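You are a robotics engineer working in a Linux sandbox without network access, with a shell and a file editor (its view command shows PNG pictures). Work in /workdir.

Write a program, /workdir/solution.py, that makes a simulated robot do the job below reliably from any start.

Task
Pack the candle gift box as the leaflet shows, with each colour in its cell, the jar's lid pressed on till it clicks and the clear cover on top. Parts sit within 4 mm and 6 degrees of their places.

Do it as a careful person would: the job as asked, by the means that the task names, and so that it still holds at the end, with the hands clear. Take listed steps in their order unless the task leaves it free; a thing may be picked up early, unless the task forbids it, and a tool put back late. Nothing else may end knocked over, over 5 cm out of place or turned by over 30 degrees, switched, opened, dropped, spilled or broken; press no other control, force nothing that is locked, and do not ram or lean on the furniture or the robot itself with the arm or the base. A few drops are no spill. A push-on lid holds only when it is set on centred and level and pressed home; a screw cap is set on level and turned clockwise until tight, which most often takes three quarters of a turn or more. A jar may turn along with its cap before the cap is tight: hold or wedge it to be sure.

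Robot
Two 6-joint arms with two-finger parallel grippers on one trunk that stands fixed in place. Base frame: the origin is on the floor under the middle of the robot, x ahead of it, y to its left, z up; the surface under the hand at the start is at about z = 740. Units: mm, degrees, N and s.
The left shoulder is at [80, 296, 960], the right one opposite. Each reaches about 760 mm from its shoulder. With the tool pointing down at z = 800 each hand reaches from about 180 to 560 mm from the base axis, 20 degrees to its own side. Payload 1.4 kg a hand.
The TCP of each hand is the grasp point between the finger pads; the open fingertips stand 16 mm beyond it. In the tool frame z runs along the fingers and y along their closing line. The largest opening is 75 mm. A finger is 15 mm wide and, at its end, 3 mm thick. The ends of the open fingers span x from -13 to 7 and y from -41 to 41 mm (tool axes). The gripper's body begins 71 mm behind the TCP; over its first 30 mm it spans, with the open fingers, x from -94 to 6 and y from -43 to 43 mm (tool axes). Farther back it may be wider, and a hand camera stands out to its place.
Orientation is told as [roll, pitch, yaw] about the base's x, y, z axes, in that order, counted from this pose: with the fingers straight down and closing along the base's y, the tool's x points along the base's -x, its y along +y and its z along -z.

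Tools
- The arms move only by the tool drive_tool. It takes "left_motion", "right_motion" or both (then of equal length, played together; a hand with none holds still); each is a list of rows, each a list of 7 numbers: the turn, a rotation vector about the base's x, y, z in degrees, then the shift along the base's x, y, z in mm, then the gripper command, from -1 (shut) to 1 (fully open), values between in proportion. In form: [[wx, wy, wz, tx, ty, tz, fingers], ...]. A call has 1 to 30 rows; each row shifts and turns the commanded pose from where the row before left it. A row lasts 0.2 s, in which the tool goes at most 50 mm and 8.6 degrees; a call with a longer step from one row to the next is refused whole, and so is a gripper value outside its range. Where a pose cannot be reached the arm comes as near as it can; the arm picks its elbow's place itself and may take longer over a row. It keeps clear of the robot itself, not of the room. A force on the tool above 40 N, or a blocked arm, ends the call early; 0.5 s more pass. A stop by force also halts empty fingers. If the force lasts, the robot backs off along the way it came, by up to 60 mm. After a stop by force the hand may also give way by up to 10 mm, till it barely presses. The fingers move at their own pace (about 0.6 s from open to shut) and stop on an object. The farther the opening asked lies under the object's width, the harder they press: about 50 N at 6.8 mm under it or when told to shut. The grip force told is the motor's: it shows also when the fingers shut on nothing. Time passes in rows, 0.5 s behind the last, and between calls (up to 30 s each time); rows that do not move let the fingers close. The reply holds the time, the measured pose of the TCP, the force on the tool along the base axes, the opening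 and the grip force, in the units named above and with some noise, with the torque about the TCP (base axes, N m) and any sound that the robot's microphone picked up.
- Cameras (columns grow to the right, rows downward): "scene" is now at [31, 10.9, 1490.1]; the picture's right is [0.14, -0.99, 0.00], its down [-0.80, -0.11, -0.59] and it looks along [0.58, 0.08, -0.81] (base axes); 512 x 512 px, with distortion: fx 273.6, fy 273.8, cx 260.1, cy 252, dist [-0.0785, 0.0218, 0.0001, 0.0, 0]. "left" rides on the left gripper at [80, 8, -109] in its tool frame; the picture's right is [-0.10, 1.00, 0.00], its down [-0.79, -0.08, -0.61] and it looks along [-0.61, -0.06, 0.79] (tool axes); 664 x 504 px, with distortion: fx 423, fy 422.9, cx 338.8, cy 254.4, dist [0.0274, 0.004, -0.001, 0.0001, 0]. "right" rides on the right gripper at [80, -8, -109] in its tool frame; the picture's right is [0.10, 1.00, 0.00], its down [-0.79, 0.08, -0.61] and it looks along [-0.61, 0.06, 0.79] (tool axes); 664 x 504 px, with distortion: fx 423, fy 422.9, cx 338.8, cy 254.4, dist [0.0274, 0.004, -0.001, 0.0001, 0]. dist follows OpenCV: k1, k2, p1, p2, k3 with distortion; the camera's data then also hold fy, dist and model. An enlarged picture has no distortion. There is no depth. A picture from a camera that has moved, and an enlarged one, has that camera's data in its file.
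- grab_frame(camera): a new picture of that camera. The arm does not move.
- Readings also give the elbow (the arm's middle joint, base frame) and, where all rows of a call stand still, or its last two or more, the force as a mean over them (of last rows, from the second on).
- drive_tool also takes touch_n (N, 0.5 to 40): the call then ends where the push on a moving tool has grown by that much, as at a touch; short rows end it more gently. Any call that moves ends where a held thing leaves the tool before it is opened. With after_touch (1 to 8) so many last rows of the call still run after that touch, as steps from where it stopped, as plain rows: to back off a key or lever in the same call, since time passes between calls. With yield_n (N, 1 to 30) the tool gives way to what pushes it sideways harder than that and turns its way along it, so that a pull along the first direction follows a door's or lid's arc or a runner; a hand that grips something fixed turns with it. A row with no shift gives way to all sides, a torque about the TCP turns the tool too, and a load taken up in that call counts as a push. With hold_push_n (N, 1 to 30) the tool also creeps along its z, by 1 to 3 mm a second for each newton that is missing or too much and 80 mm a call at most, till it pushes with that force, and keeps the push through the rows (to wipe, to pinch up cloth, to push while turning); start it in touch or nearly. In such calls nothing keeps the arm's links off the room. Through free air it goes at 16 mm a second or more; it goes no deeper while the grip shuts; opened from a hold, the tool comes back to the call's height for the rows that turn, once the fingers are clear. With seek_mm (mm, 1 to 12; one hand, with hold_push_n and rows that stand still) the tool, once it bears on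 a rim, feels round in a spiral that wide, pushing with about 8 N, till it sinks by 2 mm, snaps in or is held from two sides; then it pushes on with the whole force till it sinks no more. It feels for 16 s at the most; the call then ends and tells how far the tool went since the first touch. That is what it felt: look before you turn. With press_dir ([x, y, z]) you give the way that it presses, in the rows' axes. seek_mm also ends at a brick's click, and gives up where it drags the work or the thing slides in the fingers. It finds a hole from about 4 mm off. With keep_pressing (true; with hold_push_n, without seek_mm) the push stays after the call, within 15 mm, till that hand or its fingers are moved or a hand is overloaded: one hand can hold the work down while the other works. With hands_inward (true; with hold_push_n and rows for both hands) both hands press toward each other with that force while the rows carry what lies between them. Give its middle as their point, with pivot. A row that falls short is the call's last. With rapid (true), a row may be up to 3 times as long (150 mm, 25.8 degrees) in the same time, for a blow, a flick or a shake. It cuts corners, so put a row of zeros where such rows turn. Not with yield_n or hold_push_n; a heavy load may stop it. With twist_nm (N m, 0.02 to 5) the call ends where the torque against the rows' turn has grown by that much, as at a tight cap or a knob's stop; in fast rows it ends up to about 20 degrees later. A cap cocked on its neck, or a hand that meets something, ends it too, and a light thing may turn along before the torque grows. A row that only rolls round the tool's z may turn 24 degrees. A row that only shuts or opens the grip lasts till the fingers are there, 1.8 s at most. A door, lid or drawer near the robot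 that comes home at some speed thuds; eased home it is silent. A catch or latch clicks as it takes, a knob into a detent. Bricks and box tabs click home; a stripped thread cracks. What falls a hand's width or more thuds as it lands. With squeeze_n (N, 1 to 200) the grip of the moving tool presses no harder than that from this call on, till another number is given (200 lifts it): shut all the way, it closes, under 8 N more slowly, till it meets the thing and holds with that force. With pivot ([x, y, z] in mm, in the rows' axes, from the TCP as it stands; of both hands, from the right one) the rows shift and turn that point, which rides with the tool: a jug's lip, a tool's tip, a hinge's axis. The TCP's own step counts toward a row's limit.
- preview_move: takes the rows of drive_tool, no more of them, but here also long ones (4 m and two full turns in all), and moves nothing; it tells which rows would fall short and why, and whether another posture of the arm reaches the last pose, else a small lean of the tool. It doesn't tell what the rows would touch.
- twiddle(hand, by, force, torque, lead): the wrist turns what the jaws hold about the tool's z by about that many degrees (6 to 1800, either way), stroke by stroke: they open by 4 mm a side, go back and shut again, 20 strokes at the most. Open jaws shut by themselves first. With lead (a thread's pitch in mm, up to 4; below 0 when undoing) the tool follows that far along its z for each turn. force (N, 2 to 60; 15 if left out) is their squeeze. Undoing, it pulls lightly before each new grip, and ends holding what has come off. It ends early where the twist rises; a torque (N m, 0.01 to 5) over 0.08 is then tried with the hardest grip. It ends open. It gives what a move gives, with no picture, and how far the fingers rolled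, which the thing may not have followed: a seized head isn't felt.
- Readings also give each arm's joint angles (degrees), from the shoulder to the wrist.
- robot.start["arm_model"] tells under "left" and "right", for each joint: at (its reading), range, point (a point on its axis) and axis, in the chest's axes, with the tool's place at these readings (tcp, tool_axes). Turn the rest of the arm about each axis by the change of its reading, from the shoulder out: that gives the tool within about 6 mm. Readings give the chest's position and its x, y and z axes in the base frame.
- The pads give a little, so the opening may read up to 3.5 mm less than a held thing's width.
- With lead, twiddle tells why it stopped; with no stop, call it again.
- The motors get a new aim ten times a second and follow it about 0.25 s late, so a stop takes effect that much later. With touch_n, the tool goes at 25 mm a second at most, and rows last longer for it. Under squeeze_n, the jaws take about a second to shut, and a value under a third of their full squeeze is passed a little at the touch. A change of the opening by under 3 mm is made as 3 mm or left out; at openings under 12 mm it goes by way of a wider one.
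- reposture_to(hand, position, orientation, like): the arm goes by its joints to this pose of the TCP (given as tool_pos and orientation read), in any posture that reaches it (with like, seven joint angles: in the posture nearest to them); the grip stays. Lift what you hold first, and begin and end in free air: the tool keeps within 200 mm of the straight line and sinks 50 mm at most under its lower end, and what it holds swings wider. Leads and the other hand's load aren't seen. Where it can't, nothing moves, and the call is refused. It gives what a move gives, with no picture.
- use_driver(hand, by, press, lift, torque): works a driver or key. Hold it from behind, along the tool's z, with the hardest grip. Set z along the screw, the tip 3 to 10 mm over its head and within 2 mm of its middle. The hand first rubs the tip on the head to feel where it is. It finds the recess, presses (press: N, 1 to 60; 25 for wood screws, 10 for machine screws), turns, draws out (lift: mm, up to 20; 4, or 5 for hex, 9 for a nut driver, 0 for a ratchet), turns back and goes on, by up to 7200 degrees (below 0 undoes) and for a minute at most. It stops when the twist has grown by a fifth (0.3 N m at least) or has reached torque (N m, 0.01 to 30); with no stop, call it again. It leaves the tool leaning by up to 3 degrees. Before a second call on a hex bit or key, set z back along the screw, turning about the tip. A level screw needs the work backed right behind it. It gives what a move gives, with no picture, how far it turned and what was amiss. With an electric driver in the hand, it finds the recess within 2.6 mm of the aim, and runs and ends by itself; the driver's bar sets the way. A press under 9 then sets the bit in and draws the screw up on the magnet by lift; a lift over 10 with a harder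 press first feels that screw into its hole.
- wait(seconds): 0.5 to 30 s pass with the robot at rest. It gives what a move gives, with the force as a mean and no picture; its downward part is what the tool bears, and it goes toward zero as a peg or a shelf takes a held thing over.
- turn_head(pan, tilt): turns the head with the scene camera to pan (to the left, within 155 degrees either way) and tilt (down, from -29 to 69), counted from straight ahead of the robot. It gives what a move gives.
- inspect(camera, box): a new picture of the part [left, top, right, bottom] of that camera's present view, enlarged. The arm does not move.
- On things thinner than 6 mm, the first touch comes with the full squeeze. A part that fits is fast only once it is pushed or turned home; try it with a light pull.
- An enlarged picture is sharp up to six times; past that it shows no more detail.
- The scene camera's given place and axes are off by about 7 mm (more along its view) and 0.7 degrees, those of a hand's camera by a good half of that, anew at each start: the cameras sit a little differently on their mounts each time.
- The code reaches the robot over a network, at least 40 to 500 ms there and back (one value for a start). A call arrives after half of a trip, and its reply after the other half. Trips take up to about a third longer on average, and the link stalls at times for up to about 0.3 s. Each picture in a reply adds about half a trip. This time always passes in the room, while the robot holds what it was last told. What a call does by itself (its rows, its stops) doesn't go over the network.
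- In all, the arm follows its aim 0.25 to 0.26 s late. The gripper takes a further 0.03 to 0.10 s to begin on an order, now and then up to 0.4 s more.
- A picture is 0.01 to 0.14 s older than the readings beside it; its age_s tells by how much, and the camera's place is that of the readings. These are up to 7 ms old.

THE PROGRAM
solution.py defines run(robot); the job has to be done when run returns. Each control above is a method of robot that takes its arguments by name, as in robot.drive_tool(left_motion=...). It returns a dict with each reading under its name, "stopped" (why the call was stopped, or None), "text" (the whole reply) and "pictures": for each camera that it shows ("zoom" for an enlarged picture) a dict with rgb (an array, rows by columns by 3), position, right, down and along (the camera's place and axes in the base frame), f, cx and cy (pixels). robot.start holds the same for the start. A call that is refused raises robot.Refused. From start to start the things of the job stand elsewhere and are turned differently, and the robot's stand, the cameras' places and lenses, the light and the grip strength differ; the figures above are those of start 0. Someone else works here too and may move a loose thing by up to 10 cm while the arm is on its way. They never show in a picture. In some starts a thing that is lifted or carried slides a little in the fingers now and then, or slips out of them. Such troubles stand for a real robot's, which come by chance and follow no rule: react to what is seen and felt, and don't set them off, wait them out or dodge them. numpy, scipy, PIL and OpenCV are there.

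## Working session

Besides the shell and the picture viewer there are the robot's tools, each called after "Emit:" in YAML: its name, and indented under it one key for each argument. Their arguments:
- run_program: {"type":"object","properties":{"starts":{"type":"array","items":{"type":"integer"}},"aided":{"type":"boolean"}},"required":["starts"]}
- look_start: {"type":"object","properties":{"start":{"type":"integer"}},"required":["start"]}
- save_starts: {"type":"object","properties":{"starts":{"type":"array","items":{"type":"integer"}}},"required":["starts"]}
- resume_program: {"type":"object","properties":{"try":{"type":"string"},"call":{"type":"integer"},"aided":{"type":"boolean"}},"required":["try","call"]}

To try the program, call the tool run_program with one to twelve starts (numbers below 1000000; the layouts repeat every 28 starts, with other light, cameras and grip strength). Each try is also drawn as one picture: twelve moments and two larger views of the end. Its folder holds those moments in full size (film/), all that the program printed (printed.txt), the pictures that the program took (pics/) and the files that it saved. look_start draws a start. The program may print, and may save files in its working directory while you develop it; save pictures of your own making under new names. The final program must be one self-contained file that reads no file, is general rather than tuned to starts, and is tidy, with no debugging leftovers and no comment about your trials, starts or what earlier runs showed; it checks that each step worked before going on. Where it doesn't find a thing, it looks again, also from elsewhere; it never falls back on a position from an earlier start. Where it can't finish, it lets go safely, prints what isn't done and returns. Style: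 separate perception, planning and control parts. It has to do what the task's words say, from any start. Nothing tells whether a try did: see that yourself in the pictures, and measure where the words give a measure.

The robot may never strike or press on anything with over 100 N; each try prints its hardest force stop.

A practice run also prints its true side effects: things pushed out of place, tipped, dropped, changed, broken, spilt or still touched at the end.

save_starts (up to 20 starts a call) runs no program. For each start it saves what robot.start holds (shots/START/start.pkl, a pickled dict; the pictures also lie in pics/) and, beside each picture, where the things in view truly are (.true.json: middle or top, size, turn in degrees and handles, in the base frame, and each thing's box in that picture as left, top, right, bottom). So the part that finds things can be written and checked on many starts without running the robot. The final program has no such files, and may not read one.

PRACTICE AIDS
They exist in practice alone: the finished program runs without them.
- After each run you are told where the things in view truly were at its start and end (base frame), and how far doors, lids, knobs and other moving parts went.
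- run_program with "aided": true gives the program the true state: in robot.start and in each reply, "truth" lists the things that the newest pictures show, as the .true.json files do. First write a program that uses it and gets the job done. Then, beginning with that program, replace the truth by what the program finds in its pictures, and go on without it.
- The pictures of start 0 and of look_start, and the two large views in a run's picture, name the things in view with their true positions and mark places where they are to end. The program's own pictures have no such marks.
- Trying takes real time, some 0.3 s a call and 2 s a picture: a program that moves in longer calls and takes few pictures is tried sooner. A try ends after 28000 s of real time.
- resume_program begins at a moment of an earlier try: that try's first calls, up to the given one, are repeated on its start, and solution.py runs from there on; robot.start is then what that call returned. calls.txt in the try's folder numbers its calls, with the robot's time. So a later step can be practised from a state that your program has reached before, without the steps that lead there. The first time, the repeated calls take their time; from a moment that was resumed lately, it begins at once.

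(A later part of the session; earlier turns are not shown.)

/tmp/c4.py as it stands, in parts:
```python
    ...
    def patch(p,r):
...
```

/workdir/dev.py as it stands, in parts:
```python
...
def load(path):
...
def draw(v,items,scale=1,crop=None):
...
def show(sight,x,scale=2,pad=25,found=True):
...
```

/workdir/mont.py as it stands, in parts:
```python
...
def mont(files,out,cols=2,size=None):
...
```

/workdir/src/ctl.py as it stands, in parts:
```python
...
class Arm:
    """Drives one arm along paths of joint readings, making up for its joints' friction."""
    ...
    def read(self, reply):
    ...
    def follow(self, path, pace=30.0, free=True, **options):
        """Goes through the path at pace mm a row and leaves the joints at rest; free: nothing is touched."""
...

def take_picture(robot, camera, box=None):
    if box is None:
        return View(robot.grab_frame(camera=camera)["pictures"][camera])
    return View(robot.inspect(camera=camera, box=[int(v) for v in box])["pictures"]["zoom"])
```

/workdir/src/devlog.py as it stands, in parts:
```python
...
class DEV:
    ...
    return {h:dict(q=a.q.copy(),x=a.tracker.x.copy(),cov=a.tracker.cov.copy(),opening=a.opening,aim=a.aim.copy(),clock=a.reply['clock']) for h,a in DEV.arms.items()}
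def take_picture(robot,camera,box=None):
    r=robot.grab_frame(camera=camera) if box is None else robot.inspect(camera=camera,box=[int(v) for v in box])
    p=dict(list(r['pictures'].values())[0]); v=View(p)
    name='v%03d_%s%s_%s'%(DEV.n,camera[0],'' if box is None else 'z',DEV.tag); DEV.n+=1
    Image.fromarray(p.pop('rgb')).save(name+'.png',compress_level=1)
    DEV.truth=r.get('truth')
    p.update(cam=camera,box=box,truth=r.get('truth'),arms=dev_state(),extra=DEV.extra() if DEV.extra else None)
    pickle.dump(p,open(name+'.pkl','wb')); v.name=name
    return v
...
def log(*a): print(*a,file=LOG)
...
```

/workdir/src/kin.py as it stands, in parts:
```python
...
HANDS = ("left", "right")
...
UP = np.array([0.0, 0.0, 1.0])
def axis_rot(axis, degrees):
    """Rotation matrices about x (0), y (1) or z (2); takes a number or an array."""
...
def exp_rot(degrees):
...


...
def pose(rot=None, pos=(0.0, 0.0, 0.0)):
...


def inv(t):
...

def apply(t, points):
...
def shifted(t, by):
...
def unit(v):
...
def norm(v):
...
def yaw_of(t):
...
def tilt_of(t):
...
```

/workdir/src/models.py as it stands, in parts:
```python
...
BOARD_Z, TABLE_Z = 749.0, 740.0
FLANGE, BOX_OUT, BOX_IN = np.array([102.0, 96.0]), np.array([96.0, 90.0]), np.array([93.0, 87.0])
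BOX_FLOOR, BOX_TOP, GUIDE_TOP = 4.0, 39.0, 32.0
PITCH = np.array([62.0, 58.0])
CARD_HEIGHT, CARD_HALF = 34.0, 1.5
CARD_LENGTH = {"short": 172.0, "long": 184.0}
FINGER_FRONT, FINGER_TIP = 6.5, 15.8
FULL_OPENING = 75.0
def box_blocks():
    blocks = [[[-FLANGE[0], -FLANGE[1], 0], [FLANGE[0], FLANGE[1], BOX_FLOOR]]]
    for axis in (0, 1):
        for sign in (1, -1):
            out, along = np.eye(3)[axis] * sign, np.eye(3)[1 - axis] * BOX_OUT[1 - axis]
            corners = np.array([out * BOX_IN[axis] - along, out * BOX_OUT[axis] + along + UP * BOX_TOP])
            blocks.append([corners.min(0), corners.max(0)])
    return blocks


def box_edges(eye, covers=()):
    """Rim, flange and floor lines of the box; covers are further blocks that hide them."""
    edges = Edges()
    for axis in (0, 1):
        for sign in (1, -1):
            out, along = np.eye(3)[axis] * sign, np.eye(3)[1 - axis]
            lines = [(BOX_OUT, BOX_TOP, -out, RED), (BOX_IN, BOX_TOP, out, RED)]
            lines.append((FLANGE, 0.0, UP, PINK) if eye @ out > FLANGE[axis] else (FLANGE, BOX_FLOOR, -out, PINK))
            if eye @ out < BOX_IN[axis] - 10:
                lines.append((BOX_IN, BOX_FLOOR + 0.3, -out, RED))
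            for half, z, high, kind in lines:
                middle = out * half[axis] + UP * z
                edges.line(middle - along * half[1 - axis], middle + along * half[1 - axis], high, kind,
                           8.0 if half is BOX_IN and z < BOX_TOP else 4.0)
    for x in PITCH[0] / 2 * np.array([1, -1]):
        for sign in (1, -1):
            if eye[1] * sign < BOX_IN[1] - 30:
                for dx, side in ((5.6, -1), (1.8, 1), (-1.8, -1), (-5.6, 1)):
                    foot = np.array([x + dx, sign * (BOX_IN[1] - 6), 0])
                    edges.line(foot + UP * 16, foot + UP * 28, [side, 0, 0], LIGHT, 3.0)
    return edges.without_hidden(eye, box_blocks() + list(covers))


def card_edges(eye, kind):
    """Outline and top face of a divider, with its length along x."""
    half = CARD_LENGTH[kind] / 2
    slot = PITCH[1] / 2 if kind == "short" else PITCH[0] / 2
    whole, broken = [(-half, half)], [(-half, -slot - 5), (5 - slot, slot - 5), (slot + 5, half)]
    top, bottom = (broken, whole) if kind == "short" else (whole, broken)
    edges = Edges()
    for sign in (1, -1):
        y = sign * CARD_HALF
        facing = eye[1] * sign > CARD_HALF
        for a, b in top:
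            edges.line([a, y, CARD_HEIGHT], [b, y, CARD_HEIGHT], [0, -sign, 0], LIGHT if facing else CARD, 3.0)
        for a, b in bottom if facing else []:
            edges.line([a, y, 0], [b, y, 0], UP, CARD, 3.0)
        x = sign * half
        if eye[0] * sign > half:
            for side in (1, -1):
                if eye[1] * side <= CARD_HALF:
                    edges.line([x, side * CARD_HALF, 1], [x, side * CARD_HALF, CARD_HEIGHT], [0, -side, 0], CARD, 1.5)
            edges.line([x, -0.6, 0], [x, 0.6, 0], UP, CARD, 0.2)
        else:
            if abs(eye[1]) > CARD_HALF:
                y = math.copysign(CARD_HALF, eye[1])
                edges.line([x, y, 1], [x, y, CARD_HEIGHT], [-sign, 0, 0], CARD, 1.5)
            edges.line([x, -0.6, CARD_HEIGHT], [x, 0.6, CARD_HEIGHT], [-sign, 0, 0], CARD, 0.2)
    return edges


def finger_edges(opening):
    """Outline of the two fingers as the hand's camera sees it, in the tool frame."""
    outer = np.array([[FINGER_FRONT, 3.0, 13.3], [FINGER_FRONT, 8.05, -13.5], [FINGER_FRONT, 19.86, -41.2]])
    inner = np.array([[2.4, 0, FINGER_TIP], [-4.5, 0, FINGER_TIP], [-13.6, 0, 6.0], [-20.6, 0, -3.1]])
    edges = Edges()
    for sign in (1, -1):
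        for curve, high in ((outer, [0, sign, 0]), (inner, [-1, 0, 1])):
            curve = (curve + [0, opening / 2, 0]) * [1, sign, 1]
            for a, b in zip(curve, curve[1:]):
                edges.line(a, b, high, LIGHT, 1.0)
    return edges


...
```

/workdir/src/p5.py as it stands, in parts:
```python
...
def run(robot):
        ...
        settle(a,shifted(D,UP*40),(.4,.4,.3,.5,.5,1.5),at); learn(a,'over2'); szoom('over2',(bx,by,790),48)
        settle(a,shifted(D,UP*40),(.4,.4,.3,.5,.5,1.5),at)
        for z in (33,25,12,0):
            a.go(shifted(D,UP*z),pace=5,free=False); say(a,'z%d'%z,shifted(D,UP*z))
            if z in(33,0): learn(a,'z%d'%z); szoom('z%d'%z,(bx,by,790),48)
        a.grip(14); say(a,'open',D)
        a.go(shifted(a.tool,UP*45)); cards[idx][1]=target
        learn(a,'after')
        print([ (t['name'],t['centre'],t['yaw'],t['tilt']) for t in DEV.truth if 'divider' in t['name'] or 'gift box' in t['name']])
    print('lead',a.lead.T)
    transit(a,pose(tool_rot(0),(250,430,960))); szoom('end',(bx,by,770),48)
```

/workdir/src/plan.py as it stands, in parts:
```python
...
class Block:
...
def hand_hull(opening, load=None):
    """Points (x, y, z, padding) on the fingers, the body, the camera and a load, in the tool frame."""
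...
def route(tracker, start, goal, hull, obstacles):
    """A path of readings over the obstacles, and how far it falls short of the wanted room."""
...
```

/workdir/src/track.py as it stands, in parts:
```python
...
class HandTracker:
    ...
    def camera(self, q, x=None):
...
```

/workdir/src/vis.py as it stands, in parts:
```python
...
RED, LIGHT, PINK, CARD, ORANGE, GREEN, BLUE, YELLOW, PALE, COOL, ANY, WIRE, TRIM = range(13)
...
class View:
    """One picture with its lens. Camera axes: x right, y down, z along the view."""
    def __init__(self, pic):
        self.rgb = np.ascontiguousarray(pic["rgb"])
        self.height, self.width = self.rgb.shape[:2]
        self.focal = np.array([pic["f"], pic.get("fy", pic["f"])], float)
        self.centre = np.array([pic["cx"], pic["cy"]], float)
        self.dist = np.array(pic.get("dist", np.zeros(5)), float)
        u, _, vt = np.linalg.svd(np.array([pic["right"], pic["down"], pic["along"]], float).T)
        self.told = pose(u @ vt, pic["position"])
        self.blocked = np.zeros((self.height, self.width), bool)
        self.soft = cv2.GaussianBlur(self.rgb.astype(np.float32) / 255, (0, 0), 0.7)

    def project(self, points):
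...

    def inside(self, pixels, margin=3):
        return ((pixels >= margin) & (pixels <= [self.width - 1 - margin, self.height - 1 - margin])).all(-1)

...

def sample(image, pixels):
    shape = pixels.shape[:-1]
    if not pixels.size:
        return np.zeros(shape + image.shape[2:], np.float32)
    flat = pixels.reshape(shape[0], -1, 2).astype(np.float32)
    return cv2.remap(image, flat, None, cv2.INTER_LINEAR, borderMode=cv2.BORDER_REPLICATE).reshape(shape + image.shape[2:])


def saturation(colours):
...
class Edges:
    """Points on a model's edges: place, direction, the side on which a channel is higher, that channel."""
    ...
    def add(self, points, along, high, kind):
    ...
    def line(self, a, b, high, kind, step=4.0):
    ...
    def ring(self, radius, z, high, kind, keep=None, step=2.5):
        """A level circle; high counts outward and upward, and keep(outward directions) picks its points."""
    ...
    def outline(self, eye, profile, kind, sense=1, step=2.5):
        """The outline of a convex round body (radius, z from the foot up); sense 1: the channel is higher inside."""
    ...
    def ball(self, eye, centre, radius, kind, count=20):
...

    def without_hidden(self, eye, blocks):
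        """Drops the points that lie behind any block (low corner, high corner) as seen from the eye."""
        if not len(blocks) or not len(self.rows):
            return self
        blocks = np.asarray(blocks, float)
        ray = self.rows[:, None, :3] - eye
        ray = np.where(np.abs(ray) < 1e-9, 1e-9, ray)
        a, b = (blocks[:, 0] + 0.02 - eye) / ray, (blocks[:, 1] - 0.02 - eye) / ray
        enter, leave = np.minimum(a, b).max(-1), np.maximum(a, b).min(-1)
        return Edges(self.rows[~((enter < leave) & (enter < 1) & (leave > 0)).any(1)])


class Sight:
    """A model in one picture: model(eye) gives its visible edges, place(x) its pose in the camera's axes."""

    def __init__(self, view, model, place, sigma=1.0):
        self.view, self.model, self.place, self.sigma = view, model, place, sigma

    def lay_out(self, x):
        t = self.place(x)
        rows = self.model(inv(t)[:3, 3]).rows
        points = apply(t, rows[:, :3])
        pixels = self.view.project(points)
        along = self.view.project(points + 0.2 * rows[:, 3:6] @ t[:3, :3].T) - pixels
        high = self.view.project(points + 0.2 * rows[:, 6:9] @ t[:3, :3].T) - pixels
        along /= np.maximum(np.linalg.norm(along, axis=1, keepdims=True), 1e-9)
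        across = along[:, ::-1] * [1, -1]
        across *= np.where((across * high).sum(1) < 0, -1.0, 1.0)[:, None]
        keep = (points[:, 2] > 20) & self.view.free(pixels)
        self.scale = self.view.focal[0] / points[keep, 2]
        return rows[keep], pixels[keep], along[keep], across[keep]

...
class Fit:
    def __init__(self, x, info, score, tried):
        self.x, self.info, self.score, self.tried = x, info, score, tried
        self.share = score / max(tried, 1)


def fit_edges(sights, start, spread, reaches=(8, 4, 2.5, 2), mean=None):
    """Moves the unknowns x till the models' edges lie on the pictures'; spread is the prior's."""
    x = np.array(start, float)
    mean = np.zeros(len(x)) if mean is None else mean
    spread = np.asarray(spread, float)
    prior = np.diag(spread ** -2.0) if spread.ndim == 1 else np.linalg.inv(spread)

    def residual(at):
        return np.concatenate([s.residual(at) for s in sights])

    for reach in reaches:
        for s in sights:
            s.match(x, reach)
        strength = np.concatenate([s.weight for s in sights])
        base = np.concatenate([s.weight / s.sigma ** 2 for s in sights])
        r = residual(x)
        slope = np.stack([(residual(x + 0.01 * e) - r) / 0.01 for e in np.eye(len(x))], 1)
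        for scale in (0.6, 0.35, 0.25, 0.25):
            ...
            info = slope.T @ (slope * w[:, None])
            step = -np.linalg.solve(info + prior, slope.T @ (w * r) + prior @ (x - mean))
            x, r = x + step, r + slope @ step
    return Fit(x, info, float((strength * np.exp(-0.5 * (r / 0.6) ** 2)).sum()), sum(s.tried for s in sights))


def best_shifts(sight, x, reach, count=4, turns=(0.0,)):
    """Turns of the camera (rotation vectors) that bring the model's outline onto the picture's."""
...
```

View /tmp/m1.png

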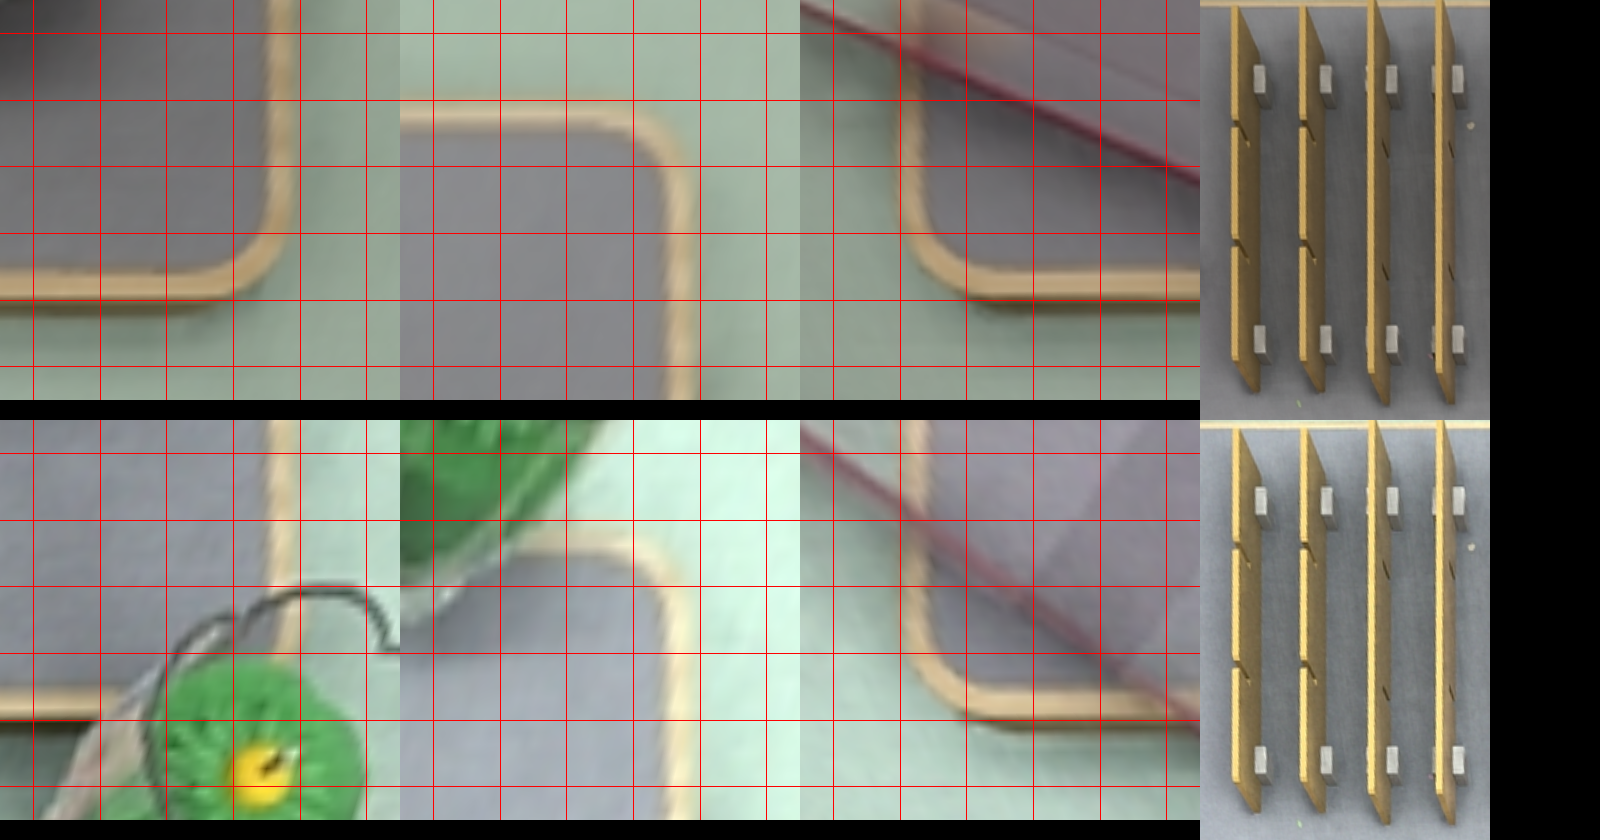

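```bash
cd /workdir; python3 - <<'E'
t=open('src/vis.py').read()
a=t.index('    def without_hidden'); b=t.index('class Sight')
t=t[:a]+'''    def without_hidden(self, eye, blocks, into=np.eye(4)):
        """Drops the points behind any block (low corner, high corner); `into` leads to the blocks' frame."""
        if not len(blocks) or not len(self.rows):
            return self
        blocks, eye = np.asarray(blocks, float), apply(into, eye)
        ray = apply(into, self.rows[:, :3])[:, None] - eye
        ray = np.where(np.abs(ray) < 1e-9, 1e-9, ray)
        a, b = (blocks[:, 0] + 0.02 - eye) / ray, (blocks[:, 1] - 0.02 - eye) / ray
        enter, leave = np.minimum(a, b).max(-1), np.maximum(a, b).min(-1)
        return Edges(self.rows[~((enter < leave) & (enter < 1) & (leave > 0)).any(1)])


'''+t[b:]
t=t.replace('''        self.blocked = np.zeros''','''        self.camera = self.told
        self.blocked = np.zeros''')
t=t.replace('''    def inside(self''','''    def pixels_of(self, points):
        return self.project(apply(inv(self.camera), points))

    def on_level(self, pixels, z):
        """The points at the height z that these pixels show."""
        rays = self.rays(pixels) @ self.camera[:3, :3].T
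        return self.camera[:3, 3] + rays * (z - self.camera[2, 3]) / np.minimum(rays[..., 2:], -1e-3)

    def inside(self''')
t=t.replace('''        return rows[keep], pixels[keep], along[keep], across[keep]''','''        self.seen = keep.mean() if len(keep) else 0.0
        return rows[keep], pixels[keep], along[keep], across[keep]''')
open('src/vis.py','w').write(t)

t=open('src/models.py').read()
t=t.replace('''BOX_FLOOR, BOX_TOP, GUIDE_TOP = 4.0, 39.0, 32.0
PITCH = np.array([62.0, 58.0])
CARD_HEIGHT, CARD_HALF = 34.0, 1.5
CARD_LENGTH = {"short": 172.0, "long": 184.0}
''','''FLANGE_TOP, BOX_FLOOR, BOX_TOP = 4.0, 5.0, 39.0
PITCH = np.array([62.0, 58.0])
BOARD_HALF, MAT_HALF = np.array([150.0, 440.0]), np.array([145.7, 435.3])
RACK = [(35.0, y, 0.0) for y in (106.0, 139.0, 172.0, 205.0)]
CARD_HEIGHT, CARD_HALF = 34.0, 1.5
KNOT_TOP = 90.0
# Half the length, half the width and the height of each kind of part.
SIZES = {"short": (86.0, CARD_HALF, CARD_HEIGHT), "long": (92.0, CARD_HALF, CARD_HEIGHT), "jar": (23.0, 23.0, 48.0),
         "lid": (23.0, 23.0, 16.0), "tulip": (22.0, 22.0, 54.0), "cover": (94.0, 100.0, 72.0)}
CARDS, ROUND = ("short", "long"), ("jar", "lid", "tulip")
WAX = {"orange": ORANGE, "green": GREEN, "blue": BLUE, "pink": PINK}
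WAX_PROFILE = [(12.0, 8.5), (16.2, 16.0), (18.1, 24.0), (18.3, 37.2)]
LEAFLET_HALF, LEAFLET_HEIGHT, LEAFLET_SLOPE = 210.5, 301.0, 60.0
''')
t=t.replace('[FLANGE[0], FLANGE[1], BOX_FLOOR]]]','[FLANGE[0], FLANGE[1], FLANGE_TOP]]]').replace('else (FLANGE, BOX_FLOOR, -out, PINK)','else (FLANGE, FLANGE_TOP, -out, PINK)').replace('(BOX_IN, BOX_FLOOR + 0.3, -out, RED)','(BOX_IN, FLANGE_TOP + 0.3, -out, RED)')
t=t.replace('half = CARD_LENGTH[kind] / 2','half = SIZES[kind][0]')
t=t.replace('''def finger_edges''','''def wax_edges(eye, colour):
    return Edges().outline(eye, WAX_PROFILE, WAX[colour])


def tulip_edges(eye, colour):
    """The wax, its yellow heart and the glass's rim of six lobes."""
    def rim(angles):
        dip = 1 - np.abs(np.cos(3 * angles)) ** 0.77
        radius = 21.8 - 1.6 * dip
        return np.stack([radius * np.cos(angles), radius * np.sin(angles), 55.3 - 5.1 * dip], 1)

    angles = np.radians(np.arange(2.5, 360, 5))
    angles = angles[np.abs(np.cos(3 * angles)) > 0.15]
    along = rim(angles + 1e-3) - rim(angles)
    edges = wax_edges(eye, colour).add(rim(angles), along / np.linalg.norm(along, axis=1, keepdims=True), UP, WIRE)
    return edges.ball(eye, UP * 42.5, 3.9, YELLOW) if unit(eye - UP * 42.5)[2] > 0.3 else edges


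def jar_edges(eye):
    edges = Edges().outline(eye, [(22.0, 0.0), (22.9, 1.0), (22.9, 46.8), (22.0, 47.8)], ANY)
    if eye[2] > 55:
        edges.ring(19.3, 47.1, (1, 0), PALE).ring(22.9, 47.4, (-0.7, 0.7), LIGHT, lambda out: out @ eye > 30)
    return edges


def lid_edges(eye):
    edges = Edges().outline(eye, [(22.8, 6.0), (22.8, 14.6), (21.8, 15.8)], COOL, -1, 1.8)
    return edges.ring(22.8, 14.9, (-0.7, 0.7), ANY, lambda out: out @ eye > 30)


def cover_edges(eye):
    """The dark trim round the foot, and the ribbon, which runs along x."""
    edges = Edges()
    for s in (1, -1):
        edges.line([-93, s * 99, 2.5], [93, s * 99, 2.5], UP, TRIM)
        for u in (1, -1):
            edges.line([s * 93, u * 99, 2.5], [s * 93, u * 9, 2.5], UP, TRIM)
            edges.line([s * 42, u * 5, 71.2], [s * 93, u * 5, 71.2], [0, u, 0], PALE, 3.0)
            if abs(eye[0] - s * 93) > 0.25 * norm(eye):
                edges.line([s * 93.5, u * 5, 6], [s * 93.5, u * 5, 70], [0, u, 0], PALE, 3.0)
        if eye[0] * s < 93:
            edges.line([s * 93.5, -3, 71.2], [s * 93.5, 3, 71.2], [s, 0, 0], PALE, 1.0)
    return edges.without_hidden(eye, [[[-37, -10, 72], [37, 10, KNOT_TOP]]])


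def board_edges(eye):
    edges = Edges()
    for axis in (0, 1):
        for sign in (1, -1):
            out, along = np.eye(3)[axis] * sign, np.eye(3)[1 - axis] * (MAT_HALF[1 - axis] - 12)
            edges.line(out * MAT_HALF[axis] - along, out * MAT_HALF[axis] + along, out, ORANGE, 8.0 - 4.0 * axis)
    return edges


def leaflet_edges(eye):
    """The lines that frame the leaflet's eight pictures; x runs up the sheet."""
    edges = Edges()
    for x in (7.0, 138.7, 270.7):
        edges.line([x, -201.2, 0], [x, 202.6, 0], [1, 0, 0], WIRE, 6.0)
    for y in (202.6, 102.1, 0.4, -100.7, -201.2):
        edges.line([7.0, y, 0], [270.7, y, 0], [0, 1, 0], WIRE, 6.0)
    return edges


class Part:
    """A loose part, its pose, and the covariance of that pose about the part's middle."""

    def __init__(self, kind, place, colour=None):
        self.kind, self.pose, self.colour = kind, place, colour
        self.size = np.array(SIZES[kind])
        self.to_middle = pose(None, UP * self.size[2] / 2)
        self.cov = np.eye(6)
        self.share = 0.0

    @property
    def name(self):
        return " ".join(filter(None, (self.colour, self.kind, "divider" if self.kind in CARDS else None)))

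    @property
    def middle(self):
        return apply(self.pose, UP * self.size[2] / 2)

    def nudged(self, place, six):
        return nudged(place @ self.to_middle, six) @ inv(self.to_middle)

    def edges(self, eye):
        if self.kind in CARDS:
            return card_edges(eye, self.kind)
        if self.kind == "tulip":
            return tulip_edges(eye, self.colour)
        return {"jar": jar_edges, "lid": lid_edges, "cover": cover_edges}[self.kind](eye)

    def corners(self):
        """Points whose convex hull is the part, in its own frame."""
        x, y, height = self.size
        if self.kind not in ROUND:
            return np.array([[a, b, z] for a in (-x, x) for b in (-y, y) for z in (0, height)])
        levels = [(13, 0), (20, 22), (x, height)] if self.kind == "tulip" else [(x, 0), (x, height)]
        return np.vstack([axis_rot(2, np.arange(0, 360, 30))[:, :, 0] * r + UP * z for r, z in levels])

    def screen(self, frame):
        """A block in the given frame that stands for the part where it hides other things."""
        points = apply(inv(frame) @ self.pose, self.corners() * ([0.8, 0.8, 1] if self.kind in ROUND else 1))
        return [points.min(0), points.max(0)]


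def finger_edges''')
open('src/models.py','w').write(t)

t=open('src/ctl.py').read()
a=t.index('def take_picture'); 
open('src/ctl.py','w').write(t[:a].rstrip()+'\n')
t=open('src/vis.py').read()
t=t.replace('''def sample(image''','''def take_picture(robot, camera, box=None):
    if box is None:
        return View(robot.grab_frame(camera=camera)["pictures"][camera])
    return View(robot.inspect(camera=camera, box=[int(v) for v in box])["pictures"]["zoom"])


def sample(image''')
open('src/vis.py','w').write(t)
E
cat > src/scene.py <<'E'
from track import *

# ---------------------------------------------------------------- perception: finding the things on the table

# Lowest hue, highest hue and least saturation of each colour, once the board's mat is made neutral.
TINTS = {"orange": (14, 42, 0.42), "green": (80, 140, 0.30), "blue": (190, 228, 0.22), "pink": (318, 362, 0.27),
         "purple": (245, 305, 0.13), "crimson": (325, 365, 0.52)}
ENOUGH = {"short": 0.42, "long": 0.42, "jar": 0.55, "lid": 0.55, "tulip": 0.46, "cover": 0.36}
STOCK = {("short", None): 2, ("long", None): 2, ("jar", None): 1, ("lid", None): 1, ("cover", None): 1,
         **{("tulip", colour): 2 for colour in WAX}}
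SCHEME_CELLS = {(i, j): (64.6 + 29.4 * i, -151.2 + 27.5 * j) for i in (1, 0, -1) for j in (1, 0, -1) if i or j}
LYING_TILT, LYING_HEIGHT = 84.0, 19.0


class NotFound(Exception):
    """Something that the job needs is not in the pictures."""


def flat(place, x):
    """The pose turned about z and shifted along the table."""
    return nudged(place, [0, 0, x[0], x[1], x[2], 0])


def grid_of(xs, ys, z):
    return np.stack(np.meshgrid(xs, ys, [z], indexing="ij"), -1)[:, :, 0]


def peaks(image, least, apart):
    rows, columns = np.nonzero((image > least) & (image >= cv2.dilate(image, np.ones((2 * int(apart) + 1,) * 2))))
    found = []
    for pixel in np.stack([columns, rows], 1)[np.argsort(-image[rows, columns])]:
        if all(norm(pixel - other) > apart for other in found):
            found.append(pixel)
    return found


def fit_part(part, view, starts, spread, model=None, reaches=(7, 4, 2.5, 2)):
    """Fits the part from each of these poses; gives (merit, pose, fit), the best first."""
    results = []
    for start in starts:
        edges = model(start) if model else part.edges
        sight = Sight(view, edges, lambda x: inv(view.camera) @ part.nudged(start, x))
        fit = fit_edges([sight], np.zeros(6), spread, reaches)
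        fit.share *= min(1.0, sight.seen / 0.5)
        results.append((fit.share - 0.002 * fit.surprise, part.nudged(start, fit.x), fit))
    return sorted(results, key=lambda result: -result[0])


def spins(place, angles=(0, 20, 40)):
    return [place @ pose(axis_rot(2, angle)) for angle in angles]


class Scene:
    """What lies where, as the head camera shows it. The box, as first seen, anchors all poses."""

    def __init__(self, robot):
        self.robot = robot
        self.error = np.zeros(6)
        self.balance = np.ones(3, np.float32)
        self.wide = self.box = self.board = self.leaflet = self.scheme = None
        self.views, self.parts = [], []

    def look(self, centre=None, half=0):
        """The whole view, or that many pixels to each side of a point, enlarged."""
        window = None
        if centre is not None:
            pixel = np.clip(self.wide.pixels_of(centre), half, [self.wide.width - half, self.wide.height - half])
            window = np.r_[pixel - half, pixel + half].round()
        view = take_picture(self.robot, "scene", window)
        view.camera = nudged(view.told, self.error)
        if centre is None:
            self.wide = view
        return view

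    def tint(self, colours, name):
        low, high, least = TINTS[name]
        hsv = cv2.cvtColor(colours * self.balance, cv2.COLOR_RGB2HSV)
        return (((hsv[..., 0] - low) % 360 <= high - low) & (hsv[..., 1] > least) & (hsv[..., 2] > 0.13)).astype(np.float32)

    # The furniture of the job: box, board and leaflet.

    def spot_box(self):
        """The middle of the pink square in the whole view."""
        points = grid_of(np.arange(100, 950, 4.0), np.arange(-560, 560, 4.0), BOARD_Z + 20)
        colours = sample(self.wide.soft, self.wide.pixels_of(points))
        pink = np.clip((colours[..., 0] - colours[..., 1]) / (colours[..., 0] + 0.1), 0, 0.14)
        merit = cv2.blur(pink, (49, 47)) - 0.8 * cv2.blur(pink, (69, 67))
        return points[np.unravel_index(merit.argmax(), merit.shape)] * [1, 1, 0] + UP * BOARD_Z

    def box_model(self):
        screens = self.screens()
        return lambda eye: box_edges(eye, screens)

    def anchor(self):
        """Finds the box, and with it how the head camera truly sits."""
        self.error = np.zeros(6)
        self.look()
        guess = pose(None, self.spot_box())
        view = self.look(guess[:3, 3], 52)
        sight = Sight(view, box_edges, lambda x: inv(nudged(view.told, x[:6])) @ flat(guess, x[6:]))
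        fits = []
        for yaw in (0, 7, -7, 14, -14):
            start = np.r_[np.zeros(6), yaw, 0, 0]
            for turn in best_shifts(sight, start, 60, 2, (-2, 0, 2)):
                pixel = view.project(exp_rot(turn) @ apply(inv(view.told), guess[:3, 3]))
                start[7:] = (view.on_level(pixel, BOARD_Z) - guess[:3, 3])[:2]
                fits.append(fit_edges([sight], start, [0.7] * 3 + [7] * 3 + [5, 60, 60], (14, 10, 6, 4, 2.5, 2, 2)))
            best = max(fits, key=lambda f: f.score, default=None)
            if best and best.share > 0.55:
                break
        if best is None or best.share < 0.45:
            raise NotFound("the box")
        self.error, self.box = best.x[:6], flat(guess, best.x[6:])
        self.wide.camera = nudged(self.wide.told, self.error)
        self.find_board()

    def find_board(self):
        guess = self.box @ pose(None, (-35, 25, 0))
        views = [self.look(apply(guess, (0, y, 0)), 85) for y in (-290, 290)]
        sights = [Sight(v, board_edges, lambda x, v=v: inv(v.camera) @ flat(guess, x)) for v in views]
        fit = fit_edges(sights, np.zeros(3), [5, 60, 60], (10, 6, 3, 2))
        for turn in best_shifts(sights[0], np.zeros(3), 110, 4, (-8, -4, 0, 4, 8)) if fit.share < 0.45 else []:
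            seen = apply(guess, (0, -290, 0))
            pixel = views[0].project(exp_rot(turn) @ apply(inv(views[0].camera), seen))
            start = np.r_[0, (views[0].on_level(pixel, BOARD_Z) - seen)[:2]]
            fit = max(fit, fit_edges(sights, start, [5, 60, 60], (30, 20, 10, 6, 3, 2)), key=lambda f: f.score)
        if fit.share < 0.3:
            raise NotFound("the board")
        self.board = flat(guess, fit.x)
        points = apply(self.board, grid_of(np.linspace(-135, 135, 15), np.linspace(-420, 420, 40), 0))
        colours = sample(self.wide.soft, self.wide.pixels_of(points)).reshape(-1, 3)
        self.grey = np.median(colours[saturation(colours) < 0.2], 0)
        self.balance = (np.array([0.60, 0.62, 0.65]) / self.grey).astype(np.float32)

    def find_leaflet(self):
        """Locates the leaflet behind the board and reads its view from above."""
        guess = self.board @ pose(axis_rot(1, -LEAFLET_SLOPE), (230, -25, TABLE_Z + 2 - BOARD_Z))
        view = self.look(apply(guess, (140, 0, 0)), 85)
        grey = view.soft.mean(2)
        dark = cv2.GaussianBlur(np.minimum(cv2.morphologyEx(grey, cv2.MORPH_BLACKHAT, np.ones((7, 7))), 0.12), (0, 0), 1.5)
        lines = leaflet_edges(None).rows[::3, :3]
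        shifts = grid_of(np.arange(-60, 61, 3.0), np.arange(-90, 91, 3.0), 0).reshape(-1, 1, 3)
        found = []
        for yaw in np.arange(-15, 15.1, 1.0):
            merit = sample(dark, view.pixels_of(apply(flat(guess, (yaw, 0, 0)), lines) + shifts)).mean(1)
            found.append((merit.max(), yaw, *shifts[merit.argmax(), 0, :2]))
        start = flat(guess, max(found)[1:])
        sight = Sight(view, leaflet_edges, lambda x: inv(view.camera) @ nudged(start, x))
        fit = fit_edges([sight], np.zeros(6), [0.5, 1, 2, 5, 5, 1], (5, 3, 2))
        if fit.share < 0.4:
            raise NotFound("the leaflet")
        self.leaflet = nudged(start, fit.x)
        view = self.look(apply(self.leaflet, (64.6, -151.2, 0)), 43)
        rings = np.array([[[r * math.cos(a), r * math.sin(a), 0] for a in np.arange(0, 6.28, 0.2) for r in (5.5, 7, 8.5)]])
        scheme = {}
        for cell, centre in SCHEME_CELLS.items():
            colours = sample(view.soft, view.pixels_of(apply(self.leaflet, rings + [*centre, 0])))
            votes = {colour: self.tint(colours, colour).mean() for colour in ("orange", "green", "blue")}
            scheme[cell] = max(votes, key=votes.get) if max(votes.values()) > 0.15 else "pink"
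        if sorted(scheme.values()) != sorted(list(WAX) * 2):
            raise NotFound("the leaflet's colours")
        self.scheme = scheme

    def follow_box(self, view):
        """Measures the box again, since it is loose; tells whether it is still near its last place."""
        sight = Sight(view, self.box_model(), lambda x: inv(view.camera) @ flat(self.box, x))
        fit = fit_edges([sight], np.zeros(3), [3, 20, 20], (4, 2.5, 2))
        for turn in best_shifts(sight, np.zeros(3), 70, 3, (-8, -4, 0, 4, 8)) if fit.share < 0.45 else []:
            pixel = view.project(exp_rot(turn) @ apply(inv(view.camera), self.box[:3, 3]))
            start = np.r_[0, (view.on_level(pixel, BOARD_Z) - self.box[:3, 3])[:2]]
            fit = max(fit, fit_edges([sight], start, [8, 60, 60], (20, 12, 8, 4, 2.5, 2)), key=lambda f: f.score)
        if fit.share > 0.33:
            self.box = flat(self.box, fit.x)
        self.box_share = fit.share
        return fit.share > 0.33

    # The loose parts.

    def in_box(self, point, margin=0.0):
        return bool((np.abs(apply(inv(self.box), point)[:2]) < BOX_OUT + margin).all())

    def board_depth(self, point):
        """How far a point lies inside the board's edge, and the way out over the nearest edge."""
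        local = apply(inv(self.board), point)[:2]
        room = BOARD_HALF - np.abs(local)
        axis = int(room.argmin())
        return room[axis], self.board[:3, axis] * np.sign(local[axis])

    def ground(self, point):
        if self.in_box(point):
            return BOARD_Z + BOX_FLOOR
        return BOARD_Z if self.board_depth(point)[0] > 0 else TABLE_Z

    def on_table(self, point):
        x, y, _ = apply(inv(self.board), point)
        return -215 < x < 560 and -640 < y < 620

    def before_leaflet(self, view, pixel):
        """Whether this pixel shows the leaflet."""
        eye, ray = apply(inv(self.leaflet), view.camera[:3, 3]), (inv(self.leaflet) @ view.camera)[:3, :3] @ view.rays(pixel)
        x, y, _ = eye - ray * eye[2] / ray[2]
        return 0 < x < LEAFLET_HEIGHT and abs(y) < LEAFLET_HALF

    def screens(self, skip=None):
        """Blocks in the box's frame for the parts in and round it."""
        return [p.screen(self.box) for p in self.parts if p is not skip and p.kind != "cover" and self.in_box(p.middle, 60)]

    def visible(self, part):
        """The part's edges at a pose, without those that the box and its neighbours hide."""
        def model(place):
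            blocks = box_blocks()[1:] + self.screens(part) if self.in_box(place[:3, 3], 40) else []
            if part.kind in ROUND:
                blocks = [b for b in blocks if not (np.abs(apply(inv(self.box), place[:3, 3]) - np.mean(b, 0))[:2] < 12).all()
                          or part.kind == "jar"]
            into = inv(self.box) @ place
            return lambda eye: part.edges(eye).without_hidden(eye, blocks, into)
        return model

    def best_view(self, point):
        """The sharpest picture that shows the point well inside its frame."""
        def merit(view):
            pixel = view.pixels_of(point)
            room = min(pixel.min(), view.width - pixel.max()) / view.focal[0] * norm(point - view.camera[:3, 3])
            return min(room, 60) + 1e-3 * view.focal[0]
        return max(self.views, key=merit)

    def measure(self, part, trials, least=None):
        """Tries (poses, spread) in turn till one fits well; the best becomes the part's pose."""
        best = None
        for starts, spread in trials:
            starts = starts() if callable(starts) else starts
            if not starts:
                continue
            view = self.best_view(apply(starts[0], UP * part.size[2] / 2))
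            merit, place, fit = fit_part(part, view, starts, spread, self.visible(part))[0]
            if best is None or merit > best[0] + 0.03:
                best = merit, place, fit
            if best[0] > ENOUGH[part.kind] + 0.2:
                break
        if best is None or best[0] < (least or ENOUGH[part.kind]):
            return False
        part.share, part.pose, part.cov = best[0], best[1], best[2].cov
        return True

    def round_trials(self, part, view, pixel):
        """The ways in which a round part that shows at this pixel may stand, lean or lie."""
        height = {"tulip": 31.0, "jar": 41.0, "lid": 14.0}[part.kind]
        ground = self.ground(view.on_level(pixel, BOARD_Z + height))
        mark = view.on_level(pixel, ground + height)
        turns = (0, 20, 40) if part.kind == "tulip" else (0,)
        trials = [(spins(pose(None, mark - UP * height), turns), [0.4, 0.4, 20, 8, 8, 0.7])]
        depth, out = self.board_depth(mark)
        if -45 < depth < 20:
            other = BOARD_Z + TABLE_Z - ground
            trials.append((spins(pose(None, view.on_level(pixel, other + height) - UP * height), turns), trials[0][1]))
            mark = view.on_level(pixel, TABLE_Z + 4 + height)
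            leaning = [pose(exp_rot(np.cross(UP, out) * tilt), mark) @ pose(None, -UP * height) for tilt in (10, 23)]
            trials.append(([s for place in leaning for s in spins(place, turns)], [7, 7, 20, 8, 8, 2]))
        if part.kind == "lid" and self.in_box(mark):
            trials.append(([pose(None, view.on_level(pixel, ground + 58) - UP * height)], [8, 8, 1, 6, 6, 4]))
        if part.kind == "tulip":
            trials.append((lambda: self.lying_starts(part, view, view.on_level(pixel, ground + LYING_HEIGHT)), [5, 5, 8, 5, 5, 2.5]))
        return trials

    def lying_starts(self, part, view, mark):
        starts = [pose(axis_rot(2, heading) @ axis_rot(1, LYING_TILT), mark) @ pose(None, -UP * 24) for heading in range(0, 360, 30)]
        ranked = fit_part(part, view, starts, [2, 2, 20, 8, 8, 2], lambda _: lambda eye: wax_edges(eye, part.colour), (7, 4, 2.5))
        return [s for _, place, _ in ranked[:3] for s in spins(place, (0, 15, 30, 45))]

    def missing(self, kind, colour=None):
        return STOCK[kind, colour] - sum(p.kind == kind and p.colour == colour for p in self.parts)

    def explained(self, view, pixel):
        """Whether a known round part covers this pixel."""
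        return any(cv2.pointPolygonTest(cv2.convexHull(view.pixels_of(apply(p.pose, p.corners() * [0.8, 0.8, 0.75])).astype(np.float32)),
                                        (float(pixel[0]), float(pixel[1])), False) > 0 for p in self.parts if p.kind in ROUND)

    def search_round(self):
        """Looks for missing candles and the lid at patches of their colours."""
        for tint in ("purple", "orange", "green", "blue", "pink"):
            kinds = {"purple": [("jar", None)], "orange": [("tulip", tint), ("lid", None)]}.get(tint, [("tulip", tint)])
            for view in self.views:
                if not any(self.missing(*kind) > 0 for kind in kinds):
                    break
                scale = view.focal[0] / norm(self.box[:3, 3] - view.camera[:3, 3])
                patches = cv2.GaussianBlur(self.tint(view.soft, tint), (0, 0), 9 * scale)
                if tint == "pink":
                    patches -= 0.9 * cv2.GaussianBlur(patches, (0, 0), 30 * scale)
                for pixel in peaks(patches, 0.28, 18 * scale)[:10]:
                    mark = view.on_level(pixel, BOARD_Z + 25)
                    if (not self.on_table(mark) or self.best_view(mark) is not view or self.before_leaflet(view, pixel)
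                            or self.explained(view, pixel)):
                        continue
                    found = [Part(kind, None, colour) for kind, colour in kinds if self.missing(kind, colour) > 0]
                    found = [p for p in found if self.measure(p, self.round_trials(p, view, pixel))]
                    self.parts += sorted(found, key=lambda p: ENOUGH[p.kind] - p.share)[:1]

    def search_cards(self):
        """Looks for missing dividers in the rack and at their places in the box."""
        places = [(self.board @ pose(None, at), CARDS) for at in RACK]
        places += [(self.box @ place, [kind]) for kind in CARDS for place in card_places(kind)]
        for place, kinds in places:
            if any(p.kind in CARDS and norm((p.pose - place)[:2, 3]) < 12 for p in self.parts):
                continue
            found = [Part(kind, None) for kind in kinds if self.missing(kind) > 0]
            found = [p for p in found if self.measure(p, [([place], [0.5, 0.3, 0.5, 2, 2, 0.5])])]
            self.parts += sorted(found, key=lambda p: -p.share)[:1]

    def search_cover(self):
        """Finds the cover by its ribbon, whose bow is the widest crimson patch."""
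        for view in self.views:
            if self.missing("cover") < 1:
                return
            scale = view.focal[0] / norm(self.box[:3, 3] - view.camera[:3, 3])
            crimson = self.tint(view.soft, "crimson")
            near = cv2.GaussianBlur(crimson, (0, 0), 2.5 * scale)
            ribbon = np.array([[x, 0, 72 + 12 * (abs(x) < 36)] for x in range(-90, 91, 6)], float)
            trim = cover_edges(UP * 500).rows
            points = np.vstack([ribbon, trim[trim[:, 9] == TRIM][::4, :3]])
            for pixel in peaks(cv2.GaussianBlur(crimson, (0, 0), 14 * scale), 0.2, 50 * scale)[:3]:
                mark = view.on_level(pixel, BOARD_Z + 80)
                if not self.on_table(mark) or self.best_view(mark) is not view or self.before_leaflet(view, pixel):
                    continue
                shifts = grid_of(np.arange(-30, 31, 3.0), np.arange(-30, 31, 3.0), -80).reshape(-1, 1, 3) + mark
                found = []
                for yaw in range(0, 180, 3):
                    merit = sample(near, view.pixels_of(points @ axis_rot(2, yaw).T + shifts)).mean(1)
                    found.append((merit.max(), yaw, shifts[merit.argmax(), 0]))
                starts = [pose(axis_rot(2, yaw), at) for _, yaw, at in sorted(found, key=lambda f: -f[0])[:3]]
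                cover = Part("cover", None)
                if self.missing("cover") and self.measure(cover, [(starts * 2, [2.5, 2.5, 4, 6, 6, 3])]):
                    self.measure(cover, [([cover.pose], [2.5, 2.5, 4, 6, 6, 3])])
                    self.parts.append(cover)

    def confirm(self, part):
        """Measures a known part again where it is thought to be."""
        if part.kind in CARDS:
            raised = [shifted(part.pose, UP * z) for z in (6, 12, 18, 26, 33)] if self.in_box(part.middle) else []
            return self.measure(part, [([part.pose], [0.5, 0.5, 0.5, 1.2, 1.2, 1.5]), (raised, [4, 4, 1, 2, 2, 4])])
        upright = tilt_of(part.pose) < 2.5 and abs(part.pose[2, 3] - self.ground(part.middle)) < 3
        if part.kind == "cover" or not upright:
            return self.measure(part, [([part.pose], [3, 3, 5, 4, 4, 2])])
        level = pose(axis_rot(2, yaw_of(part.pose)), (*part.pose[:2, 3], self.ground(part.middle)))
        spread = [0.4, 0.4, 20, 5, 5, 0.5]
        return self.measure(part, [([level], spread), (spins(level, (20, 40) if part.kind == "tulip" else ()), spread),
                                   ([level], [8, 8, 20, 5, 5, 3])])

    def survey(self, wider=False):
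        """New pictures of the table; brings the box and all parts up to date."""
        view = self.look(apply(self.box, (-45, 0, 20)), 62)
        if not self.follow_box(view):
            self.look()
            self.box = pose(self.board[:3, :3], self.spot_box())
            view = self.look(apply(self.box, (-45, 0, 20)), 62)
            if not self.follow_box(view):
                raise NotFound("the box")
        spots = [(10, -380), (10, 330)] + [(330, -420), (330, 400), (-120, -420), (-120, 450)] * wider
        self.views = [view] + [self.look(apply(self.board, (x, y, 20)), 88) for x, y in spots]
        self.parts = [part for part in self.parts if self.confirm(part)]
        self.search_cards()
        self.search_cover()
        self.search_round()
E
python3 - <<'E'
t=open('/workdir/src/vis.py').read()
t=t.replace('''    def __init__(self, x, info, score, tried):
        self.x, self.info, self.score, self.tried = x, info, score, tried
        self.share = score / max(tried, 1)
''','''    """The unknowns, what the pictures tell of them, and how many edge points (and what share) agree."""

    def __init__(self, x, info, prior, score, tried):
        self.x, self.info, self.score = x, info, score
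        self.cov = np.linalg.inv(info + prior)
        self.surprise = float(x @ prior @ x)
        self.share = score / max(tried, 1)
''').replace("return Fit(x, info, float(","return Fit(x, info, prior, float(").replace(", reaches=(8, 4, 2.5, 2), mean=None):",", reaches=(8, 4, 2.5, 2)):").replace("    mean = np.zeros(len(x)) if mean is None else mean\n","").replace("prior @ (x - mean)","prior @ x")
open('/workdir/src/vis.py','w').write(t)
t=open('/workdir/src/models.py').read()
t=t.replace('''def wax_edges''','''def card_places(kind):
    """Where the dividers of a kind stand in the box's frame."""
    if kind == "short":
        return [pose(axis_rot(2, 90), (s * PITCH[0] / 2, 0, BOX_FLOOR)) for s in (1, -1)]
    return [pose(None, (0, s * PITCH[1] / 2, BOX_FLOOR)) for s in (-1, 1)]


def wax_edges''')
open('/workdir/src/models.py','w').write(t)
E
cat > src/p8.py <<'E'
from devlog import *
from plan import *
from scene import *
import traceback,time
def run(robot):
    arms={h:Arm(robot,h) for h in HANDS}; DEV.arms=arms
    for h,a in arms.items():
        path,lack=route(a.tracker,a.q,np.array([-24,-22,80,64,95,3.]),hand_hull(75),[Block(np.eye(4),(0,-900,700),(1200,900,850))]); log(a.follow(path),lack,a.q,a.reply['clock'])
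    robot.turn_head(pan=0,tilt=55)
    s=Scene(robot)
    for f in (s.anchor,s.find_leaflet,s.survey):
        t=time.process_time(); DEV.tag=f.__name__
        try: f()
        except Exception: log(traceback.format_exc())
        log(f.__name__,time.process_time()-t)
    print(len(s.parts),s.scheme and ''.join(c[0] for c in s.scheme.values()))
E
python3 - <<'E'
t=open('/workdir/src/devlog.py').read()
print(t[:200])
E
cat > replay.py <<'E'
from dev import *
import scene as S, vis
class Replay:
    """feeds saved scene pictures back, choosing by window"""
    def __init__(s,files): s.files=list(files); s.used=[]
    def take(s,robot,camera,box=None):
        best=None
        for f in s.files:
            m=pickle.load(open(f+'.pkl','rb'))
            if m['cam']!=camera or (m['box'] is None)!=(box is None): continue
            d=0 if box is None else np.abs(np.array(m['box'])-box).sum()
            if best is None or d<best[0]: best=(d,f)
        v=load(best[1]); s.used.append(v); return v
def compare(sc,tr,verbose=True):
    b=[t for t in tr if 'board' in t['name']][0]['centre']; W=pose(None,(b[0],b[1],749))@inv(sc.board); out=[]
    left=[t for t in tr if not any(k in t['name'] for k in('board','gift box'))]
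    for p in sc.parts:
        key={'jar':'white jar','lid':'wooden','tulip':'%s tulip'%p.colour}.get(p.kind,p.kind); c=apply(W@p.pose,UP*(45 if p.kind=='cover' else p.size[2]/2))
        cand=[t for t in left if key in t['name']]
        t=min(cand,key=lambda t:norm(t['centre']-c)) if cand else None
        if t is None or norm(t['centre']-c)>15: out.append('FALSE %s %s %.2f'%(p.name,c,p.share)); continue
        left.remove(t); e=c-t['centre']; dt=tilt_of(p.pose)-(t['tilt'] if t['tilt']<170 else 180-t['tilt'])
        if verbose or norm(e)>2.5 or abs(dt)>3 or p.share<S.ENOUGH[p.kind]+.12: out.append('%s e=%s tilt %.0f/%d sh %.2f'%(p.name,e.round(1),tilt_of(p.pose),t['tilt'],p.share))
    return out+['MISSED %s %s t%d'%(t['name'],t['centre'],t['tilt']) for t in left]
def overlay(sc,v):
    return draw(v,[(v.pixels_of(apply(p.pose,p.edges(apply(inv(p.pose),v.camera[:3,3])).rows[:,:3])),(0,255,255)) for p in sc.parts])
E
cat > /tmp/t1.py <<'E'
import sys,time; sys.path.insert(0,'/workdir')
from replay import *
ims=[]
for st in (2,10,13):
    r=Replay(sorted(f[:-4] for f in glob.glob(f'runs/010_start{st}/v00[0-7]*.pkl'))); S.take_picture=r.take
    sc=S.Scene(None)
    for f in (sc.anchor,sc.find_leaflet,sc.survey):
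        t=time.time()
        try: f()
        except S.NotFound as e: print('NF',e)
        print(f.__name__,'%.1fs'%(time.time()-t),end=' ')
    print(sc.error,sc.box[:3,3],yaw_of(sc.box),(inv(sc.box)@sc.board)[:3,3],sc.grey,sc.scheme)
    print(*compare(sc,r.used[0].meta['truth']),sep='\n'); ims+=[overlay(sc,v) for v in sc.views]
mont(ims,'/tmp/m1.png',3)
E
python3 /tmp/t1.py
```

```text
from ctl import *
import pickle
from PIL import Image
np.set_printoptions(precision=2,suppress=True,linewidth=170)
class DEV:
    n=0; tag=''; arms={}; extra=None; truth=None
def dev_state():
    retu
anchor 0.2s NF the leaflet's colours
find_leaflet 1.2s survey 4.6s [-0.28 -0.04  0.01  0.05  0.04 -2.39] [488.25   9.09 749.  ] -0.26464457791916673 [-34.88  25.5    0.  ] [0.52 0.52 0.53] NoneTraceback (most recent call last):
  File "/tmp/t1.py", line 13, in <module>
    print(*compare(sc,r.used[0].meta['truth']),sep='\n'); ims+=[overlay(sc,v) for v in sc.views]
           ~~~~~~~^^^^^^^^^^^^^^^^^^^^^^^^^^^^
  File "/workdir/replay.py", line 15, in compare
    b=[t for t in tr if 'board' in t['name']][0]['centre']; W=pose(None,(b[0],b[1],749))@inv(sc.board); out=[]
      ~~~~~~~~~~~~~~~~~~~~~~~~~~~~~~~~~~~~~~~^^^
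IndexError: list index out of range
```

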